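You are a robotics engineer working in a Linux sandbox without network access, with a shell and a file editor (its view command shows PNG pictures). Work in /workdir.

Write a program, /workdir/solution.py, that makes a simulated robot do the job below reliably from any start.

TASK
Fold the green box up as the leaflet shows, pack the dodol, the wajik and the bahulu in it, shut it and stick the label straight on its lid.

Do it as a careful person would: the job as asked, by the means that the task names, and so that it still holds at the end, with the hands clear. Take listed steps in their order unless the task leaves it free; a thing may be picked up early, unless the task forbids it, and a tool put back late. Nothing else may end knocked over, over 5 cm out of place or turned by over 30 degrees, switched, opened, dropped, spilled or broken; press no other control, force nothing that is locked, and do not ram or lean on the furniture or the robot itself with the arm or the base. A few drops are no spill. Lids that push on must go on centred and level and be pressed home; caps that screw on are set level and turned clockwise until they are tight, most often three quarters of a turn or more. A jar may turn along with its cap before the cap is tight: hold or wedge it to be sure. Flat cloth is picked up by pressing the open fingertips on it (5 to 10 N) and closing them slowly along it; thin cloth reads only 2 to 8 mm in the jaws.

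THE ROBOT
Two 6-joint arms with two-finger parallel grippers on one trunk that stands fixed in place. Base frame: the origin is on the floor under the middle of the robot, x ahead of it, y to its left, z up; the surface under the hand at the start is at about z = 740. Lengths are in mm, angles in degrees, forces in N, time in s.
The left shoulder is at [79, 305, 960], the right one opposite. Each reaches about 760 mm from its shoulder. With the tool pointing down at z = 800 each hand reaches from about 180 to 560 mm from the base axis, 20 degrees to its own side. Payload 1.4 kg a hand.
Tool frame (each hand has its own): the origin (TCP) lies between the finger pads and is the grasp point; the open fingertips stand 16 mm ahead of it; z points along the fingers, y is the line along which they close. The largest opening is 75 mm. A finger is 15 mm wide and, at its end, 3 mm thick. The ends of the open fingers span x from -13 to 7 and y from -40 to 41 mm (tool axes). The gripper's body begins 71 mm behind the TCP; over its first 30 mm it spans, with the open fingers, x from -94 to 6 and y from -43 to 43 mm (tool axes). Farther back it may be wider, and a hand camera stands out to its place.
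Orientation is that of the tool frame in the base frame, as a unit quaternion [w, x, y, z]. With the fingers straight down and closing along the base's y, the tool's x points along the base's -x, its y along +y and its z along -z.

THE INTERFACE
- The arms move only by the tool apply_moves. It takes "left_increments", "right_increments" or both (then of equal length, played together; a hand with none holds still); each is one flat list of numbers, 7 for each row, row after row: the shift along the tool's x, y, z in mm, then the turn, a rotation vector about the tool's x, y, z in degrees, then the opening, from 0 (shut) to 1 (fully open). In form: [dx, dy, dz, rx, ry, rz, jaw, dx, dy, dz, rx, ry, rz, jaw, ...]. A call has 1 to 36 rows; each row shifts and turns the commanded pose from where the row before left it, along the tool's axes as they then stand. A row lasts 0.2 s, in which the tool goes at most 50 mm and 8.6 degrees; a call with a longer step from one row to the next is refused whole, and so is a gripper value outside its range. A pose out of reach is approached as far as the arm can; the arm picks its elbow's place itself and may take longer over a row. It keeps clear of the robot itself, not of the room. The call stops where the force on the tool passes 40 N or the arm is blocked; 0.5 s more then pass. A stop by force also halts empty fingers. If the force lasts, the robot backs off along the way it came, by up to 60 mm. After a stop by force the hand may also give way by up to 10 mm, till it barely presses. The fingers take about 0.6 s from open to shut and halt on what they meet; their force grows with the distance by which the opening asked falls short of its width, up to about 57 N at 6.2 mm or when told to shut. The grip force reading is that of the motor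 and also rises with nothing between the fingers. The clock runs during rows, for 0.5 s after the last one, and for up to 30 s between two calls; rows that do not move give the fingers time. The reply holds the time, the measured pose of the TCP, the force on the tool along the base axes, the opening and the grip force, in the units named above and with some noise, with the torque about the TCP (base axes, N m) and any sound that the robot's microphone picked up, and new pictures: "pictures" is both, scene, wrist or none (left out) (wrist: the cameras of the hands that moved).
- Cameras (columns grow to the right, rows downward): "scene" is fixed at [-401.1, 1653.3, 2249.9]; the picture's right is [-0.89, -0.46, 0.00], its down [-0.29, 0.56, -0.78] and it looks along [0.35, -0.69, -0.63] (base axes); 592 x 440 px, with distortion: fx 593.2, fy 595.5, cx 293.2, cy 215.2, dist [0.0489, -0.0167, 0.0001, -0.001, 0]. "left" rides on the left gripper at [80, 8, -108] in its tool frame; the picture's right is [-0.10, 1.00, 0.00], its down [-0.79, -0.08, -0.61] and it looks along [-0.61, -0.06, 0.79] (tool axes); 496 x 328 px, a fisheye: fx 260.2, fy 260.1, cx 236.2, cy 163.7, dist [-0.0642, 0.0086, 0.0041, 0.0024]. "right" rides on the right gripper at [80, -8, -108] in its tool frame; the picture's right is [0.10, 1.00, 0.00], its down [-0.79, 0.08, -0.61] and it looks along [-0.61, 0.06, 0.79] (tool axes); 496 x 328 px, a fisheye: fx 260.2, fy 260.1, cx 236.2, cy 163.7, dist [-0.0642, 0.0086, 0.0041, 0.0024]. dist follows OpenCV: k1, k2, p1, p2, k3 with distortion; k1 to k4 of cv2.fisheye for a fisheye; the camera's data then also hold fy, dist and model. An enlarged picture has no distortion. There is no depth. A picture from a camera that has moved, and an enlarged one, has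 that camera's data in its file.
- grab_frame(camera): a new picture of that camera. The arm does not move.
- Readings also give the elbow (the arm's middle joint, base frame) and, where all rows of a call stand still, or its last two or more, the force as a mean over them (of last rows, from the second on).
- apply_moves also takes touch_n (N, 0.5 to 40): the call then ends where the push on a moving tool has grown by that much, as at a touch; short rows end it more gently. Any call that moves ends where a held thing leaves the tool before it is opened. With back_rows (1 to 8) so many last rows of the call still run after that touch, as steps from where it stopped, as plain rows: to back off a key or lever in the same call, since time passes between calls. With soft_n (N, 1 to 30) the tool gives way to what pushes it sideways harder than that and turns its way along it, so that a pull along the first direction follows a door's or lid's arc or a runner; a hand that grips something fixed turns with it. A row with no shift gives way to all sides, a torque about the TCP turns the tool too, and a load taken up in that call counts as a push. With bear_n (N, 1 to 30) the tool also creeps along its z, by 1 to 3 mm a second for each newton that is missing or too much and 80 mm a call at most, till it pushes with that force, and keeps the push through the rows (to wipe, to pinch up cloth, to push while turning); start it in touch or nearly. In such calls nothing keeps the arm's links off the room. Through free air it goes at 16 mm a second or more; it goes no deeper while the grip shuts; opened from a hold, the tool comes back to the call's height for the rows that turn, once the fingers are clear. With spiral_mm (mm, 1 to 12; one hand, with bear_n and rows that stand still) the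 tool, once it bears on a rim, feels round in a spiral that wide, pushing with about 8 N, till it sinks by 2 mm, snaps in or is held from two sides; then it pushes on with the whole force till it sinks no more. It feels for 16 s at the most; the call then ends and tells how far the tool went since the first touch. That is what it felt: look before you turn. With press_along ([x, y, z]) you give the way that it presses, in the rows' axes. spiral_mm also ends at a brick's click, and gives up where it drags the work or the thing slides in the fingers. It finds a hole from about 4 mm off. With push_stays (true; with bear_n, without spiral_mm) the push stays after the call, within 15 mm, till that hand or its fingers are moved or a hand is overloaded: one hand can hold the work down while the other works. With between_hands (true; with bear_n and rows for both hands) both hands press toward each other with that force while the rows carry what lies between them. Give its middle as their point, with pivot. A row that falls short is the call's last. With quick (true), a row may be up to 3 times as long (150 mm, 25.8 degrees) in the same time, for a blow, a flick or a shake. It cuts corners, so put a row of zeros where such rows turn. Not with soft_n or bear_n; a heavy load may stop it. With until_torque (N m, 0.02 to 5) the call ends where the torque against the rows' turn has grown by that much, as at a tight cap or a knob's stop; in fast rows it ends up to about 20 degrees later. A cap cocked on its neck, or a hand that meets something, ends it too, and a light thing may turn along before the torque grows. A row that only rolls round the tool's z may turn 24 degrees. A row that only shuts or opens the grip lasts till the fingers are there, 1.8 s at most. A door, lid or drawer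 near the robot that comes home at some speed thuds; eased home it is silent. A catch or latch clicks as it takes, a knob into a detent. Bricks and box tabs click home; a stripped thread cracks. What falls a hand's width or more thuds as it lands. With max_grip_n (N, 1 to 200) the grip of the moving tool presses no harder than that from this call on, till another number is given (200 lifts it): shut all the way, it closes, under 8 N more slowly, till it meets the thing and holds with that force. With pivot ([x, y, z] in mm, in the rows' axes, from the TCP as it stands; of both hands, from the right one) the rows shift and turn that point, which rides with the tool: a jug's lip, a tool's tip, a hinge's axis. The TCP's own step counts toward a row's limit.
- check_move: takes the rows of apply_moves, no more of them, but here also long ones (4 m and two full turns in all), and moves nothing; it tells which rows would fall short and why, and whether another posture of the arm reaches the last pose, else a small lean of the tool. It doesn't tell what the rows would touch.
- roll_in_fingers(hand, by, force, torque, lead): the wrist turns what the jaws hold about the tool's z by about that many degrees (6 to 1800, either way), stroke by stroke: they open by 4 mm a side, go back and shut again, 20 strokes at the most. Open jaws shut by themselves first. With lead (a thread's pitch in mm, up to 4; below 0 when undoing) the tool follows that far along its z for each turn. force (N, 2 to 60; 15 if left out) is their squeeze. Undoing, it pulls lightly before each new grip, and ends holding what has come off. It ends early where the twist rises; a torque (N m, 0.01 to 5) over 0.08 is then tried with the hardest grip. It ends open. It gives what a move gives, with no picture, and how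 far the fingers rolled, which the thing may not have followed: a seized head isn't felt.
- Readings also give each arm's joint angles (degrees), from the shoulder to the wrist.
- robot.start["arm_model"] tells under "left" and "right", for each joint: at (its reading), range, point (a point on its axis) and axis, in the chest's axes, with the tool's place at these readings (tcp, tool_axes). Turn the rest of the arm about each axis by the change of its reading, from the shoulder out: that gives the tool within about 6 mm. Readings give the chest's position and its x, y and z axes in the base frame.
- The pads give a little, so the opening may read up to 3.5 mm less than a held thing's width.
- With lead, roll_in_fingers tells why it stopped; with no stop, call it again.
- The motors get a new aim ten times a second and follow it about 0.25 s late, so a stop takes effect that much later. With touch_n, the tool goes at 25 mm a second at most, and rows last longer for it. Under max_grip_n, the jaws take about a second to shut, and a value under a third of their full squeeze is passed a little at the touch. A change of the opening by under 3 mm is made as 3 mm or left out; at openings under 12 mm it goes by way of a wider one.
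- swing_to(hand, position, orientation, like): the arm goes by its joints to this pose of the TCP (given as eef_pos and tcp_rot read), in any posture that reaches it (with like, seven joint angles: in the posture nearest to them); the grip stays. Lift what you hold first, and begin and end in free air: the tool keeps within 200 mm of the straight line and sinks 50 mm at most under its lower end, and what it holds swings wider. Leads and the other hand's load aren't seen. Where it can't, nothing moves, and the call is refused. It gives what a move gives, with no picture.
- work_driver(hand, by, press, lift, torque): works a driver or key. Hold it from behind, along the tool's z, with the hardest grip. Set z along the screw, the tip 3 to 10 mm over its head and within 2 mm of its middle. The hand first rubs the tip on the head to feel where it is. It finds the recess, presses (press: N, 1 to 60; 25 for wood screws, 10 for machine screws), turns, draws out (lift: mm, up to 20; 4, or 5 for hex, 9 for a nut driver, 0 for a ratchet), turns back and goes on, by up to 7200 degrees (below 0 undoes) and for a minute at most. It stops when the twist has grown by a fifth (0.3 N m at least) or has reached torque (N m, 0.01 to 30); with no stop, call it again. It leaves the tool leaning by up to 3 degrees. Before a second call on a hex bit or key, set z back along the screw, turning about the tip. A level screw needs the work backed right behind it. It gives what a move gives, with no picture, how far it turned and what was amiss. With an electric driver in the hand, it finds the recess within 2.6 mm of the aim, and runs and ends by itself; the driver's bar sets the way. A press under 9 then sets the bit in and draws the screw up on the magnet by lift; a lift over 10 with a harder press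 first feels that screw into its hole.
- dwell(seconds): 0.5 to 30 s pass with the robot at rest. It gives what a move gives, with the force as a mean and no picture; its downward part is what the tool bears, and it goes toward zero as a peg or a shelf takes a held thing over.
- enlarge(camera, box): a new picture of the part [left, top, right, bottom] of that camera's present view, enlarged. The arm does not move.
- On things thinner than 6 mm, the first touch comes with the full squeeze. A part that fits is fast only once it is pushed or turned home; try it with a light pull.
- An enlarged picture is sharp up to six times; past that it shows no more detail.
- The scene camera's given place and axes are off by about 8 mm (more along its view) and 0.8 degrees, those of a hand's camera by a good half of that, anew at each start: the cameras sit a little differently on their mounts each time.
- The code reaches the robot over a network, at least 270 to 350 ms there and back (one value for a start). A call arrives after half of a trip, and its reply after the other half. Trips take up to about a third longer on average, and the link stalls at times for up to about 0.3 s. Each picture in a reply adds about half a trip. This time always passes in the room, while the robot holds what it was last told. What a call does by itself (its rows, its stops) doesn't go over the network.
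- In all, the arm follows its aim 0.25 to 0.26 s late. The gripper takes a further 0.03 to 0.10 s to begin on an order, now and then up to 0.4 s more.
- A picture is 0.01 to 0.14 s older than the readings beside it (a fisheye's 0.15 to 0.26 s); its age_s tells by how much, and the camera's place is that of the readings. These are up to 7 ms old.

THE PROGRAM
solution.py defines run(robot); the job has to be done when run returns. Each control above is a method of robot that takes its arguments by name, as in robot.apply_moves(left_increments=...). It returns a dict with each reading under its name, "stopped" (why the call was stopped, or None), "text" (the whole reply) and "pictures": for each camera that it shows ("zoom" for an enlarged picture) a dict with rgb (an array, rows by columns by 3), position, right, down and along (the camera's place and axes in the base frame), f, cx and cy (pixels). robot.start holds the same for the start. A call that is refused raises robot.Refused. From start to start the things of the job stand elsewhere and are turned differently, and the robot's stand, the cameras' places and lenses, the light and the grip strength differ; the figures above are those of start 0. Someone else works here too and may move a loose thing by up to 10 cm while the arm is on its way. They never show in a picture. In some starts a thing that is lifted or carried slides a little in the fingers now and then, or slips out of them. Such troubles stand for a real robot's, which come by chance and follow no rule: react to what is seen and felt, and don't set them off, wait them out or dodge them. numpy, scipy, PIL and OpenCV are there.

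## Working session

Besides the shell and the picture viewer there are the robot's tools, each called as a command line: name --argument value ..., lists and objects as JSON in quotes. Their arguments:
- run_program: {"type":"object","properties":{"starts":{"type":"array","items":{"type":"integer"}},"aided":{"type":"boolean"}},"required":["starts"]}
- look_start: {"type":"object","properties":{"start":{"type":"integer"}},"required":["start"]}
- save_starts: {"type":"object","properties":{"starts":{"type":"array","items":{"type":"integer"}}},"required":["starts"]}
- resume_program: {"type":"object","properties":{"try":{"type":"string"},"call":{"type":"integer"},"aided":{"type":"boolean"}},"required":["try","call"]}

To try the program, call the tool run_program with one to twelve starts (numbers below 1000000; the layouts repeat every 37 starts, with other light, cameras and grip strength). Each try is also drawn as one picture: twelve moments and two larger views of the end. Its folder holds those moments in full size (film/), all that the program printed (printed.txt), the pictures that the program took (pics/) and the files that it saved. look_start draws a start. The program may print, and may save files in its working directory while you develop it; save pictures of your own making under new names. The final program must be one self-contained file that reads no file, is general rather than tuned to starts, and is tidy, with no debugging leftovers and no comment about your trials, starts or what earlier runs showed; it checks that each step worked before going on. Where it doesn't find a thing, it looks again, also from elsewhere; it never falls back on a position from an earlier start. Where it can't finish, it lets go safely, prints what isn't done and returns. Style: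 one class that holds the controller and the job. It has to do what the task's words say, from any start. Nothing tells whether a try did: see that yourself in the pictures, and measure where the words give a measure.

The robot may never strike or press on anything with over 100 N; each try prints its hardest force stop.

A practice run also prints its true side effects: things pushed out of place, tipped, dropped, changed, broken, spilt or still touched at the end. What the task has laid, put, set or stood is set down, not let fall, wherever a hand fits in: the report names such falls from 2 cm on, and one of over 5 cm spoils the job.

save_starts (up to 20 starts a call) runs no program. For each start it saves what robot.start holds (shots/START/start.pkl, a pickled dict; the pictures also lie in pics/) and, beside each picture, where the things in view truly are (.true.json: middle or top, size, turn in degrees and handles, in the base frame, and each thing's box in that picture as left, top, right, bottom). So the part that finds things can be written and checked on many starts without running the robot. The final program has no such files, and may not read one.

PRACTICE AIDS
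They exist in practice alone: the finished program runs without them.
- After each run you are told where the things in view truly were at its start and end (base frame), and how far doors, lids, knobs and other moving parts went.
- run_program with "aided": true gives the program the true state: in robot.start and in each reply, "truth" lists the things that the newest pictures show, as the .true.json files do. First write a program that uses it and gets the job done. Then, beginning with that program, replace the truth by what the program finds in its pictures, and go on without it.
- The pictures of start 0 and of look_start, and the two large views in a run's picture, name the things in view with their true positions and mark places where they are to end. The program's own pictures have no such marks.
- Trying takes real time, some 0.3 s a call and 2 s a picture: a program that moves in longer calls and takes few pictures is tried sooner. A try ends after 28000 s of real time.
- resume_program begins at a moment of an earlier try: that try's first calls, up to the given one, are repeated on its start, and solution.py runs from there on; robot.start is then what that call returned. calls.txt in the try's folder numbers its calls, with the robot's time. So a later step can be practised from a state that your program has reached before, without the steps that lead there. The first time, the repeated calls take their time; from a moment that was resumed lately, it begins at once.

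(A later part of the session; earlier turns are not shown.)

run_program --starts '[8,14,19,22,23,37]' --aided true

```text
start 8: the program ran to its end; ended at 1688 s after 609 calls; force stops 0; side effects: none; picture: runs/042_start8/film.png
truly, at the start (base frame, mm): green box middle [349.0, -46.0, 741.0], turned -103.0 degrees; dodol middle [472.0, 275.0, 749.0], turned -50.0 degrees; green box inside top [353.0, -47.0, 743.0], turned -103.0 degrees; wajik middle [443.0, 404.0, 749.0], turned 6.0 degrees; bahulu middle [268.0, 157.0, 749.0], turned 124.0 degrees; label middle [525.0, -305.0, 815.0], turned -103.0 degrees; green box front wall middle [266.0, -27.0, 741.0], turned to 0.0 degrees (shut 90.0, open 0.0); green box right outer wall middle [321.0, -173.0, 741.0], turned to -0.0 degrees (shut 90.0, open 0.0); green box right front ear middle [241.0, -143.0, 741.0], turned to -0.0 degrees (shut 90.0, open 0.0); green box back wall middle [433.0, -65.0, 741.0], turned to -0.0 degrees (shut 90.0, open 0.0); green box right wall top middle [313.0, -207.0, 741.0], turned to 0.0 degrees (shut 90.0, open 0.0); green box right back ear middle [405.0, -180.0, 741.0], turned to 0.0 degrees (shut 90.0, open 0.0); green box right inner wall middle [306.0, -240.0, 741.0], turned to 0.0 degrees (shut 90.0, open 0.0); green box left front ear middle [293.0, 89.0, 741.0], turned to -0.0 degrees (shut 90.0, open 0.0); green box left outer wall middle [378.0, 81.0, 741.0], turned to -0.0 degrees (shut 90.0, open 0.0); green box left inner wall middle [393.0, 149.0, 741.0], turned to 0.0 degrees (shut 90.0, open 0.0)
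truly, at the end (base frame, mm): green box middle [385.0, 25.0, 741.0], turned -125.0 degrees; label middle [388.0, 26.0, 804.0], turned -126.0 degrees; green box lid middle [385.0, 25.0, 802.0], turned to 91.4 degrees (shut 90.0, open 0.0); green box right wall top middle [330.0, -53.0, 805.0], turned to 79.6 degrees (shut 90.0, open 0.0); green box back wall middle [429.0, -6.0, 773.0], turned to 91.1 degrees (shut 90.0, open 0.0); green box tuck flap middle [343.0, 54.0, 772.0], turned to 88.1 degrees (shut 90.0, open 0.0); green box front wall middle [340.0, 56.0, 773.0], turned to 89.3 degrees (shut 90.0, open 0.0); green box right inner wall middle [332.0, -50.0, 775.0], turned to 99.6 degrees (shut 90.0, open 0.0); green box left wall top middle [439.0, 103.0, 805.0], turned to 78.0 degrees (shut 90.0, open 0.0); green box right outer wall middle [328.0, -56.0, 773.0], turned to 89.6 degrees (shut 90.0, open 0.0); green box left lid wing middle [436.0, 96.0, 779.0], turned to 89.1 degrees (shut 90.0, open 0.0); green box left inner wall middle [437.0, 100.0, 775.0], turned to 101.2 degrees (shut 90.0, open 0.0); green box left outer wall middle [441.0, 106.0, 773.0], turned to 89.7 degrees (shut 90.0, open 0.0); label feeder middle [567.0, -315.0, 777.0], turned -103.0 degrees; leaflet middle [803.0, -6.0, 873.0], turned -86.0 degrees
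truly, parts that move: green box front wall turns from 90 (shut) to 0 (open) degrees: 0 at the start, 0 to 140.1 on the way, 89.3 at the end; green box right outer wall turns from 90 (shut) to 0 (open) degrees: -0 at the start, -0 to 90.5 on the way, 89.6 at the end; green box right front ear turns from 90 (shut) to 0 (open) degrees: -0 at the start, -7.6 to 138.5 on the way, 89.5 at the end; green box back wall turns from 90 (shut) to 0 (open) degrees: -0 at the start, -0 to 139.8 on the way, 91.1 at the end; green box right wall top turns from 90 (shut) to 0 (open) degrees: 0 at the start, -2.9 to 80.4 on the way, 79.6 at the end; green box right back ear turns from 90 (shut) to 0 (open) degrees: 0 at the start, -7.5 to 112.6 on the way, 89.5 at the end; green box right inner wall turns from 90 (shut) to 0 (open) degrees: 0 at the start, -0.3 to 140 on the way, 99.6 at the end; green box left front ear turns from 90 (shut) to 0 (open) degrees: -0 at the start, -7.6 to 125.7 on the way, 89.5 at the end

start 14: the program ran to its end; ended at 1877 s after 667 calls; force stops 0; side effects: none; picture: runs/042_start14/film.png
truly, at the start (base frame, mm): green box middle [283.0, -23.0, 741.0], turned -118.0 degrees; dodol middle [352.0, 327.0, 749.0], turned 154.0 degrees; green box inside top [287.0, -24.0, 743.0], turned -118.0 degrees; wajik middle [370.0, 463.0, 749.0], turned -123.0 degrees; bahulu middle [229.0, 311.0, 749.0], turned 44.0 degrees; label middle [302.0, -341.0, 815.0], turned -126.0 degrees; label feeder middle [337.0, -366.0, 777.0], turned -126.0 degrees; green box left inner wall middle [376.0, 154.0, 741.0], turned to 0.0 degrees (shut 90.0, open 0.0); green box left wall top middle [360.0, 123.0, 741.0], turned to 0.0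 degrees (shut 90.0, open 0.0); green box left front ear middle [264.0, 122.0, 741.0], turned to -0.0 degrees (shut 90.0, open 0.0); green box left outer wall middle [344.0, 92.0, 741.0], turned to -0.0 degrees (shut 90.0, open 0.0); green box right lid wing middle [382.0, -199.0, 741.0], turned to 0.0 degrees (shut 90.0, open 0.0); green box right inner wall middle [191.0, -199.0, 741.0], turned to 0.0 degrees (shut 90.0, open 0.0); green box right back ear middle [303.0, -167.0, 741.0], turned to 0.0 degrees (shut 90.0, open 0.0); green box right wall top middle [207.0, -169.0, 741.0], turned to 0.0 degrees (shut 90.0, open 0.0); green box left back ear middle [413.0, 43.0, 741.0], turned to 0.0 degrees (shut 90.0, open 0.0)
truly, at the end (base frame, mm): label middle [428.0, -8.0, 804.0], turned -124.0 degrees; green box left wall top middle [475.0, 70.0, 805.0], turned to 77.0 degrees (shut 90.0, open 0.0); green box lid middle [422.0, -9.0, 802.0], turned to 91.2 degrees (shut 90.0, open 0.0); green box left lid wing middle [471.0, 61.0, 779.0], turned to 94.6 degrees (shut 90.0, open 0.0); green box left front ear middle [450.0, 87.0, 772.0], turned to 89.5 degrees (shut 90.0, open 0.0); green box front wall middle [377.0, 22.0, 773.0], turned to 89.3 degrees (shut 90.0, open 0.0); green box tuck flap middle [379.0, 20.0, 772.0], turned to 88.4 degrees (shut 90.0, open 0.0); green box left inner wall middle [473.0, 67.0, 775.0], turned to 102.1 degrees (shut 90.0, open 0.0); green box left outer wall middle [477.0, 72.0, 773.0], turned to 89.7 degrees (shut 90.0, open 0.0); green box back wall middle [466.0, -39.0, 773.0], turned to 91.1 degrees (shut 90.0, open 0.0); green box right wall top middle [368.0, -88.0, 805.0], turned to 83.9 degrees (shut 90.0, open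 0.0); green box right inner wall middle [370.0, -84.0, 774.0], turned to 95.4 degrees (shut 90.0, open 0.0); green box right outer wall middle [366.0, -90.0, 773.0], turned to 89.6 degrees (shut 90.0, open 0.0); label feeder middle [337.0, -366.0, 777.0], turned -126.0 degrees; leaflet middle [710.0, -36.0, 873.0], turned -96.0 degrees
truly, parts that move: green box left inner wall turns from 90 (shut) to 0 (open) degrees: 0 at the start, -0.2 to 127.3 on the way, 102.1 at the end; green box left wall top turns from 90 (shut) to 0 (open) degrees: 0 at the start, -1.3 to 81.8 on the way, 77 at the end; green box left front ear turns from 90 (shut) to 0 (open) degrees: -0 at the start, -6.7 to 132 on the way, 89.5 at the end; green box left outer wall turns from 90 (shut) to 0 (open) degrees: -0 at the start, -0.1 to 90.9 on the way, 89.7 at the end; green box right lid wing turns from 90 (shut) to 0 (open) degrees: 0 at the start, 0 to 153.5 on the way, 91.7 at the end; green box right inner wall turns from 90 (shut) to 0 (open) degrees: 0 at the start, 0 to 139.7 on the way, 95.4 at the end; green box right back ear turns from 90 (shut) to 0 (open) degrees: 0 at the start, -24.5 to 128.2 on the way, 89.5 at the end; green box right wall top turns from 90 (shut) to 0 (open) degrees: 0 at the start, -2.7 to 84.6 on the way, 83.9 at the end

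start 19: the program ran to its end; ended at 1734 s after 614 calls; force stops 1, the hardest at 40 N; side effects: none; picture: runs/042_start19/film.png
truly, at the start (base frame, mm): green box middle [343.0, 121.0, 741.0], turned -106.0 degrees; dodol middle [522.0, 490.0, 749.0], turned 60.0 degrees; green box inside top [347.0, 120.0, 743.0], turned -106.0 degrees; wajik middle [497.0, 344.0, 749.0], turned 119.0 degrees; bahulu middle [410.0, 464.0, 749.0], turned -160.0 degrees; label middle [550.0, -291.0, 815.0], turned -87.0 degrees; green box right outer wall middle [306.0, -4.0, 741.0], turned to -0.0 degrees (shut 90.0, open 0.0); green box right wall top middle [296.0, -37.0, 741.0], turned to 0.0 degrees (shut 90.0, open 0.0); green box right front ear middle [229.0, 31.0, 741.0], turned to -0.0 degrees (shut 90.0, open 0.0); green box right inner wall middle [287.0, -70.0, 741.0], turned to 0.0 degrees (shut 90.0, open 0.0); green box right back ear middle [390.0, -17.0, 741.0], turned to 0.0 degrees (shut 90.0, open 0.0); green box front wall middle [261.0, 145.0, 741.0], turned to 0.0 degrees (shut 90.0, open 0.0); green box left inner wall middle [399.0, 312.0, 741.0], turned to 0.0 degrees (shut 90.0, open 0.0); green box back wall middle [425.0, 97.0, 741.0], turned to -0.0 degrees (shut 90.0, open 0.0); green box left front ear middle [296.0, 259.0, 741.0], turned to -0.0 degrees (shut 90.0, open 0.0); green box left wall top middle [389.0, 279.0, 741.0], turned to 0.0 degrees (shut 90.0, open 0.0)
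truly, at the end (base frame, mm): label middle [413.0, 31.0, 804.0], turned 55.0 degrees; green box lid middle [410.0, 31.0, 802.0], turned to 91.3 degrees (shut 90.0, open 0.0); green box right wall top middle [354.0, -45.0, 805.0], turned to 80.3 degrees (shut 90.0, open 0.0); green box back wall middle [453.0, 0.0, 773.0], turned to 91.2 degrees (shut 90.0, open 0.0); green box tuck flap middle [368.0, 62.0, 772.0], turned to 88.3 degrees (shut 90.0, open 0.0); green box front wall middle [366.0, 64.0, 773.0], turned to 89.2 degrees (shut 90.0, open 0.0); green box right lid wing middle [360.0, -39.0, 779.0], turned to 91.1 degrees (shut 90.0, open 0.0); green box right inner wall middle [356.0, -42.0, 775.0], turned to 99.0 degrees (shut 90.0, open 0.0); green box left wall top middle [466.0, 108.0, 806.0], turned to 73.9 degrees (shut 90.0, open 0.0); green box right outer wall middle [352.0, -48.0, 773.0], turned to 89.6 degrees (shut 90.0, open 0.0); green box right front ear middle [329.0, -27.0, 772.0], turned to 89.5 degrees (shut 90.0, open 0.0); green box left lid wing middle [462.0, 101.0, 779.0], turned to 91.3 degrees (shut 90.0, open 0.0); green box left inner wall middle [464.0, 105.0, 775.0], turned to 105.2 degrees (shut 90.0, open 0.0); green box left outer wall middle [468.0, 111.0, 773.0], turned to 89.8 degrees (shut 90.0, open 0.0); green box left front ear middle [442.0, 126.0, 772.0], turned to 89.5 degrees (shut 90.0, open 0.0); label feeder middle [593.0, -289.0, 777.0], turned -87.0 degrees
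truly, parts that move: green box right outer wall turns from 90 (shut) to 0 (open) degrees: -0 at the start, -0.1 to 90.5 on the way, 89.6 at the end; green box right wall top turns from 90 (shut) to 0 (open) degrees: 0 at the start, -2.9 to 80.9 on the way, 80.3 at the end; green box right front ear turns from 90 (shut) to 0 (open) degrees: -0 at the start, -9.5 to 130.4 on the way, 89.5 at the end; green box right inner wall turns from 90 (shut) to 0 (open) degrees: 0 at the start, -0.2 to 139.8 on the way, 99 at the end; green box right back ear turns from 90 (shut) to 0 (open) degrees: 0 at the start, -22.4 to 123.2 on the way, 89.5 at the end; green box front wall turns from 90 (shut) to 0 (open) degrees: 0 at the start, 0 to 141 on the way, 89.2 at the end; green box left inner wall turns from 90 (shut) to 0 (open) degrees: 0 at the start, -0.1 to 127.8 on the way, 105.2 at the end; green box back wall turns from 90 (shut) to 0 (open) degrees: -0 at the start, -0.1 to 145.9 on the way, 91.2 at the end

start 22: the program ran to its end; ended at 1817 s after 569 calls; force stops 7, the hardest at 42 N; side effects: none; picture: runs/042_start22/film.png
truly, at the start (base frame, mm): green box middle [305.0, -53.0, 741.0], turned -88.0 degrees; dodol middle [567.0, 133.0, 749.0], turned -11.0 degrees; green box inside top [309.0, -52.0, 743.0], turned -88.0 degrees; wajik middle [459.0, 240.0, 749.0], turned 154.0 degrees; bahulu middle [288.0, 271.0, 749.0], turned -12.0 degrees; label middle [579.0, -324.0, 815.0], turned -128.0 degrees; green box left inner wall middle [298.0, 146.0, 741.0], turned to 0.0 degrees (shut 90.0, open 0.0); green box front wall middle [219.0, -55.0, 741.0], turned to -0.0 degrees (shut 90.0, open 0.0); green box left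 wall top middle [300.0, 112.0, 741.0], turned to 0.0 degrees (shut 90.0, open 0.0); green box right front ear middle [224.0, -174.0, 741.0], turned to -0.0 degrees (shut 90.0, open 0.0); green box right outer wall middle [309.0, -183.0, 741.0], turned to -0.0 degrees (shut 90.0, open 0.0); green box left back ear middle [385.0, 69.0, 741.0], turned to 0.0 degrees (shut 90.0, open 0.0); green box back wall middle [390.0, -50.0, 741.0], turned to -0.0 degrees (shut 90.0, open 0.0); green box left outer wall middle [301.0, 77.0, 741.0], turned to -0.0 degrees (shut 90.0, open 0.0); green box right wall top middle [310.0, -217.0, 741.0], turned to 0.0 degrees (shut 90.0, open 0.0); green box right back ear middle [392.0, -169.0, 741.0], turned to 0.0 degrees (shut 90.0, open 0.0)
truly, at the end (base frame, mm): green box middle [478.0, -10.0, 742.0], turned 140.0 degrees; dodol middle [567.0, 133.0, 749.0], turned -11.0 degrees; green box inside top [475.0, -13.0, 743.0], turned 140.0 degrees; wajik middle [459.0, 240.0, 749.0], turned 154.0 degrees; bahulu middle [288.0, 271.0, 749.0], turned -12.0 degrees; label middle [579.0, -324.0, 815.0], turned -128.0 degrees; green box left inner wall middle [628.0, -136.0, 756.0], turned to 27.8 degrees (shut 90.0, open 0.0); green box right inner wall middle [392.0, 62.0, 811.0], turned to 74.8 degrees (shut 90.0, open 0.0); green box left wall top middle [605.0, -116.0, 742.0], turned to -0.4 degrees (shut 90.0, open 0.0); green box right front ear middle [424.0, 81.0, 775.0], turned to 78.9 degrees (shut 90.0, open 0.0); green box left front ear middle [579.0, -47.0, 775.0], turned to 74.6 degrees (shut 90.0, open 0.0); green box left outer wall middle [578.0, -94.0, 742.0], turned to 0.0 degrees (shut 90.0, open 0.0); green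 box left back ear middle [527.0, -110.0, 778.0], turned to 72.9 degrees (shut 90.0, open 0.0); green box right wall top middle [371.0, 79.0, 793.0], turned to 27.4 degrees (shut 90.0, open 0.0); green box right outer wall middle [387.0, 66.0, 766.0], turned to 50.3 degrees (shut 90.0, open 0.0); green box front wall middle [516.0, 35.0, 772.0], turned to 80.8 degrees (shut 90.0, open 0.0)
truly, parts that move: green box left inner wall turns from 90 (shut) to 0 (open) degrees: 0 at the start, -0.6 to 56.2 on the way, 27.8 at the end; green box front wall turns from 90 (shut) to 0 (open) degrees: -0 at the start, -0 to 139.5 on the way, 80.8 at the end; green box left wall top turns from 90 (shut) to 0 (open) degrees: 0 at the start, -0.4 to 10.1 on the way, -0.4 at the end; green box right front ear turns from 90 (shut) to 0 (open) degrees: -0 at the start, -6.7 to 127.6 on the way, 78.9 at the end; green box right outer wall turns from 90 (shut) to 0 (open) degrees: -0 at the start, -0.1 to 93 on the way, 50.3 at the end; green box left back ear turns from 90 (shut) to 0 (open) degrees: 0 at the start, -0.7 to 134.9 on the way, 72.9 at the end; green box back wall turns from 90 (shut) to 0 (open) degrees: -0 at the start, -0.3 to 142.3 on the way, 66.9 at the end; green box left outer wall turns from 90 (shut) to 0 (open) degrees: -0 at the start, -10.8 to 10 on the way, 0 at the end

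start 23: the program ran to its end; ended at 1291 s after 422 calls; force stops 1, the hardest at 40 N; side effects: none; picture: runs/042_start23/film.png
truly, at the start (base frame, mm): green box middle [368.0, 42.0, 741.0], turned -87.0 degrees; dodol middle [667.0, 267.0, 749.0], turned -64.0 degrees; green box inside top [372.0, 42.0, 743.0], turned -87.0 degrees; wajik middle [527.0, 359.0, 749.0], turned 30.0 degrees; bahulu middle [396.0, 377.0, 749.0], turned 108.0 degrees; label middle [500.0, -179.0, 815.0], turned -126.0 degrees; green box right front ear middle [289.0, -81.0, 741.0], turned to -0.0 degrees (shut 90.0, open 0.0); green box left inner wall middle [359.0, 241.0, 741.0], turned to 0.0 degrees (shut 90.0, open 0.0); green box front wall middle [283.0, 38.0, 741.0], turned to 0.0 degrees (shut 90.0, open 0.0); green box left wall top middle [360.0, 207.0, 741.0], turned to 0.0 degrees (shut 90.0, open 0.0); green box right outer wall middle [374.0, -88.0, 741.0], turned to -0.0 degrees (shut 90.0, open 0.0); green box left outer wall middle [362.0, 172.0, 741.0], turned to -0.0 degrees (shut 90.0, open 0.0); green box right wall top middle [375.0, -123.0, 741.0], turned to 0.0 degrees (shut 90.0, open 0.0); green box left back ear middle [446.0, 164.0, 741.0], turned to 0.0 degrees (shut 90.0, open 0.0); green box right inner wall middle [377.0, -157.0, 741.0], turned to 0.0 degrees (shut 90.0, open 0.0); green box left front ear middle [278.0, 157.0, 741.0], turned to -0.0 degrees (shut 90.0, open 0.0)
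truly, at the end (base frame, mm): green box middle [434.0, 74.0, 741.0], turned -32.0 degrees; green box inside top [436.0, 77.0, 743.0], turned -32.0 degrees; bahulu middle [396.0, 377.0, 749.0], turned 108.0 degrees; label middle [500.0, -179.0, 815.0], turned -126.0 degrees; green box left wall top middle [353.0, 124.0, 805.0], turned to 81.9 degrees (shut 90.0, open 0.0); green box right outer wall middle [545.0, 6.0, 741.0], turned to -0.0 degrees (shut 90.0, open 0.0); green box right front ear middle [502.0, -6.0, 773.0], turned to 77.1 degrees (shut 90.0, open 0.0); green box left lid wing middle [371.0, 183.0, 857.0], turned to 0.7 degrees (shut 90.0, open 0.0); green box right wall top middle [574.0, -12.0, 742.0], turned to 0.6 degrees (shut 90.0, open 0.0); green box right inner wall middle [601.0, -29.0, 754.0], turned to 23.8 degrees (shut 90.0, open 0.0); green box right back ear middle [533.0, 50.0, 773.0], turned to 83.8 degrees (shut 90.0, open 0.0); green box left inner wall middle [356.0, 122.0, 774.0], turned to 97.4 degrees (shut 90.0, open 0.0); green box left outer wall middle [350.0, 126.0, 773.0], turned to 89.6 degrees (shut 90.0, open 0.0); green box left front ear middle [336.0, 97.0, 773.0], turned to 89.5 degrees (shut 90.0, open 0.0); green box lid middle [465.0, 125.0, 857.0], turned to -0.7 degrees (shut 90.0, open 0.0); green box right lid wing middle [559.0, 68.0, 857.0], turned to -1.2 degrees (shut 90.0, open 0.0)
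truly, parts that move: green box right front ear turns from 90 (shut) to 0 (open) degrees: -0 at the start, -7.1 to 130.2 on the way, 77.1 at the end; green box left inner wall turns from 90 (shut) to 0 (open) degrees: 0 at the start, -0.3 to 127.3 on the way, 97.4 at the end; green box front wall turns from 90 (shut) to 0 (open) degrees: 0 at the start, 0 to 139.9 on the way, 83.2 at the end; green box left wall top turns from 90 (shut) to 0 (open) degrees: 0 at the start, -2.8 to 81.9 on the way, 81.9 at the end; green box right outer wall turns from 90 (shut) to 0 (open) degrees: -0 at the start, -2 to 3.6 on the way, -0 at the end; green box left outer wall turns from 90 (shut) to 0 (open) degrees: -0 at the start, -0.1 to 93.9 on the way, 89.6 at the end; green box right wall top turns from 90 (shut) to 0 (open) degrees: 0 at the start, -0.4 to 1.5 on the way, 0.6 at the end; green box left back ear turns from 90 (shut) to 0 (open) degrees: 0 at the start, -14.4 to 123.7 on the way, 89.5 at the end

start 37: the program ran to its end; ended at 1829 s after 535 calls; force stops 1, the hardest at 44 N; side effects: none; picture: runs/042_start37/film.png
truly, at the start (base frame, mm): green box middle [363.0, 128.0, 741.0], turned -136.0 degrees; dodol middle [545.0, 493.0, 749.0], turned -83.0 degrees; green box inside top [366.0, 125.0, 743.0], turned -136.0 degrees; wajik middle [359.0, 400.0, 749.0], turned -155.0 degrees; bahulu middle [269.0, 335.0, 749.0], turned -15.0 degrees; label middle [366.0, -204.0, 815.0], turned -61.0 degrees; green box right outer wall middle [270.0, 37.0, 741.0], turned to -0.0 degrees (shut 90.0, open 0.0); green box right wall top middle [245.0, 13.0, 741.0], turned to 0.0 degrees (shut 90.0, open 0.0); green box right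 inner wall middle [221.0, -11.0, 741.0], turned to 0.0 degrees (shut 90.0, open 0.0); green box right back ear middle [337.0, -15.0, 741.0], turned to 0.0 degrees (shut 90.0, open 0.0); green box right front ear middle [219.0, 105.0, 741.0], turned to -0.0 degrees (shut 90.0, open 0.0); green box back wall middle [423.0, 66.0, 741.0], turned to -0.0 degrees (shut 90.0, open 0.0); green box right lid wing middle [403.0, -71.0, 741.0], turned to 0.0 degrees (shut 90.0, open 0.0); green box front wall middle [304.0, 189.0, 741.0], turned to 0.0 degrees (shut 90.0, open 0.0); green box lid middle [481.0, 6.0, 741.0], turned to -0.0 degrees (shut 90.0, open 0.0); label feeder middle [404.0, -183.0, 777.0], turned -61.0 degrees
truly, at the end (base frame, mm): green box middle [304.0, 170.0, 743.0], turned -134.0 degrees; dodol middle [545.0, 493.0, 749.0], turned -83.0 degrees; green box inside top [307.0, 167.0, 744.0], turned -134.0 degrees; wajik middle [478.0, 437.0, 749.0], turned -153.0 degrees; bahulu middle [197.0, 360.0, 749.0], turned -1.0 degrees; label middle [366.0, -204.0, 815.0], turned -62.0 degrees; green box front wall middle [248.0, 223.0, 764.0], turned to 42.8 degrees (shut 90.0, open 0.0); green box left front ear middle [332.0, 287.0, 780.0], turned to 66.2 degrees (shut 90.0, open 0.0); green box right front ear middle [165.0, 139.0, 760.0], turned to -7.0 degrees (shut 90.0, open 0.0); green box back wall middle [362.0, 113.0, 759.0], turned to 30.9 degrees (shut 90.0, open 0.0); green box left outer wall middle [394.0, 263.0, 743.0], turned to -2.6 degrees (shut 90.0, open 0.0); green box right back ear middle [283.0, 51.0, 777.0], turned to 80.7 degrees (shut 90.0, open 0.0); green box lid middle [402.0, 73.0, 819.0], turned to 25.3 degrees (shut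 90.0, open 0.0); green box left back ear middle [441.0, 201.0, 765.0], turned to 16.0 degrees (shut 90.0, open 0.0); green box right outer wall middle [213.0, 76.0, 742.0], turned to 0.8 degrees (shut 90.0, open 0.0); green box left wall top middle [419.0, 288.0, 742.0], turned to 0.2 degrees (shut 90.0, open 0.0)
truly, parts that move: green box right outer wall turns from 90 (shut) to 0 (open) degrees: -0 at the start, -0.1 to 3 on the way, 0.8 at the end; green box right wall top turns from 90 (shut) to 0 (open) degrees: 0 at the start, -1.7 to 1.8 on the way, -1.2 at the end; green box right inner wall turns from 90 (shut) to 0 (open) degrees: 0 at the start, -0.2 to 48.1 on the way, 18.9 at the end; green box right back ear turns from 90 (shut) to 0 (open) degrees: 0 at the start, -14.5 to 138.1 on the way, 80.7 at the end; green box right front ear turns from 90 (shut) to 0 (open) degrees: -0 at the start, -26.5 to 1.5 on the way, -7 at the end; green box back wall turns from 90 (shut) to 0 (open) degrees: -0 at the start, -0 to 141 on the way, 30.9 at the end; green box right lid wing turns from 90 (shut) to 0 (open) degrees: 0 at the start, 0 to 1.4 on the way, 1.2 at the end; green box front wall turns from 90 (shut) to 0 (open) degrees: 0 at the start, 0 to 141.3 on the way, 42.8 at the end
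```

```bash
cd /workdir; ls runs | tail -8; wc -l src/*; cat sq.sh
```

```text
040_start6
041_start10
042_start14
042_start19
042_start22
042_start23
042_start37
042_start8
   157 src/00_head.py
   121 src/01_const.py
   264 src/10_arm.py
   168 src/15_room.py
   457 src/20_vision.py
   173 src/25_things.py
   295 src/30_plan.py
   491 src/40_fold.py
   459 src/50_pack.py
    61 src/60_work.py
     4 src/99_run.py
  2650 total
#!/bin/bash
./sm.sh runs/$1/out.txt | sed -E 's/ !STOPPED[^!|]*held thing[^!|]*/ ~/g; s/ (lfe|lbe|rfe|rbe)=(8[0-9]|9[0-9])\((8[0-9]|9[0-9])\)//g; s/ [lr]t=-?[0-9]\(-?[0-9]\)//g; s/no step can be done with the box where it is/NOSTEP/g; s/\.//g; s/\[ /[/g; s/ \]/]/g' | cut -c1-${2:-170}
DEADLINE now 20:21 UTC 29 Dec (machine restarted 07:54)
```

```bash
cd /workdir; ./sq.sh 042_start22 170
```

```text
# runs/042_start22/outtxt

108 lever left inner l [300 -58 -89] c53 | li=24(25)
140 lever right inner r [301 -62 -89] c63 | ri=25(25)
171 lever tuck r [298 -62 -90] c73 | tuck=4(4)
209 lever tuck r [299 -64 -90] c85 | tuck=5(6)
243 slide by left inner l [304 -63 -89] to [304 -56 -97] ~| li=33(29)
260 lever tuck r [305 -70 -97] c102 !STOPPED stopped in row 12 (right hand): the arm was blocked (hand on s !SNAG the arm stopped: stopped in row 12 (right hand): the arm
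284 lever tuck r [300 -70 -98] c114 !STOPPED stopped in row 12 (right hand): the arm was blocked (hand on s !SNAG the arm stopped: stopped in row 12 (right hand): the arm
310 slide by left inner l [298 -70 -98] to [340 -63 -106] ~| li=33(30)
327 lever front r [336 -75 -106] c136 | front=23(24)
368 fold front from 66 to 100 l [334 -79 -106] ~!SNAG the flap is not in the fingers | front=22(23)
394 fold front from 56 to 95 r [375 -90 -110] c161 | front=44(44)
417 fold front from 90 to 142 r [379 -92 -109] c168 | front=83(83)
455 slide by front l [370 -112 -110] to [341 -34 -134] c177 | front=83(83)
477 slide by front l [343 -42 -135] to [339 -27 -127] c183 | front=83(83)
499 lift the lid r [341 -33 -127] ~| back=53(52)
537 slide by front l [340 -36 -128] to [441 -24 -176] c203 | front=83(83) back=52(43)
572 push back r [438 -34 -176] NONE c213 | back=83(83) tuck=9(-35)
630 push right back ear l [437 -30 -176] c223 | rbe=66(64)
690 push right front ear l [438 -29 -175] !SNAG the right hand has no free way | rfe=-1(-1)
715 push right front ear l [440 -31 -175] c241 | rfe=-1(76)
783 slide by front l [440 -30 -175] to [412 -36 120] c256 | front=84(83) li=32(29)
814 push left back ear r [411 -41 121] c265 | lbe=71(73)
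861 push left front ear r [412 -43 121] c276 | lfe=77(75)
905 fold right inner from 56 to 112 l [414 -45 120] c284 | li=32(29) rbe=61(64) ri=50(53)
926 raise right l [413 -47 120] c295 | li=32(29) rbe=61(90) ro=47(49) ri=52(42)
968 slide by front l [410 -44 121] to [471 13 113] c308 | front=81(83) li=32(29) ri=50(42)
993 push lid l [462 5 113] c316 NONE | back=73(77) lid=5(1) rbe=65(72) ri=46(42)
1043 slide by front l [472 11 110] to [467 -42 142] c328 | front=83(83) lid=5(0) li=32(29)
1058 roll right l [473 -41 142] c336 !STOPPED stopped in row 1 (left hand): the force on the tool passed its !STOPPED stopped in row 1 (left hand): the arm was blocked; t
1298 roll right l [476 -53 137] c413 ~!STOPPED stopped in row 1 (left hand): the force on the tool passed its !STOPPED stopped (left hand): the force on the tool passed i
1573 roll right l [482 -53 134] c498 !STOPPED stopped in row 1 (left hand): the force on the tool passed its !STOPPED stopped (left hand): the force on the tool passed it
```

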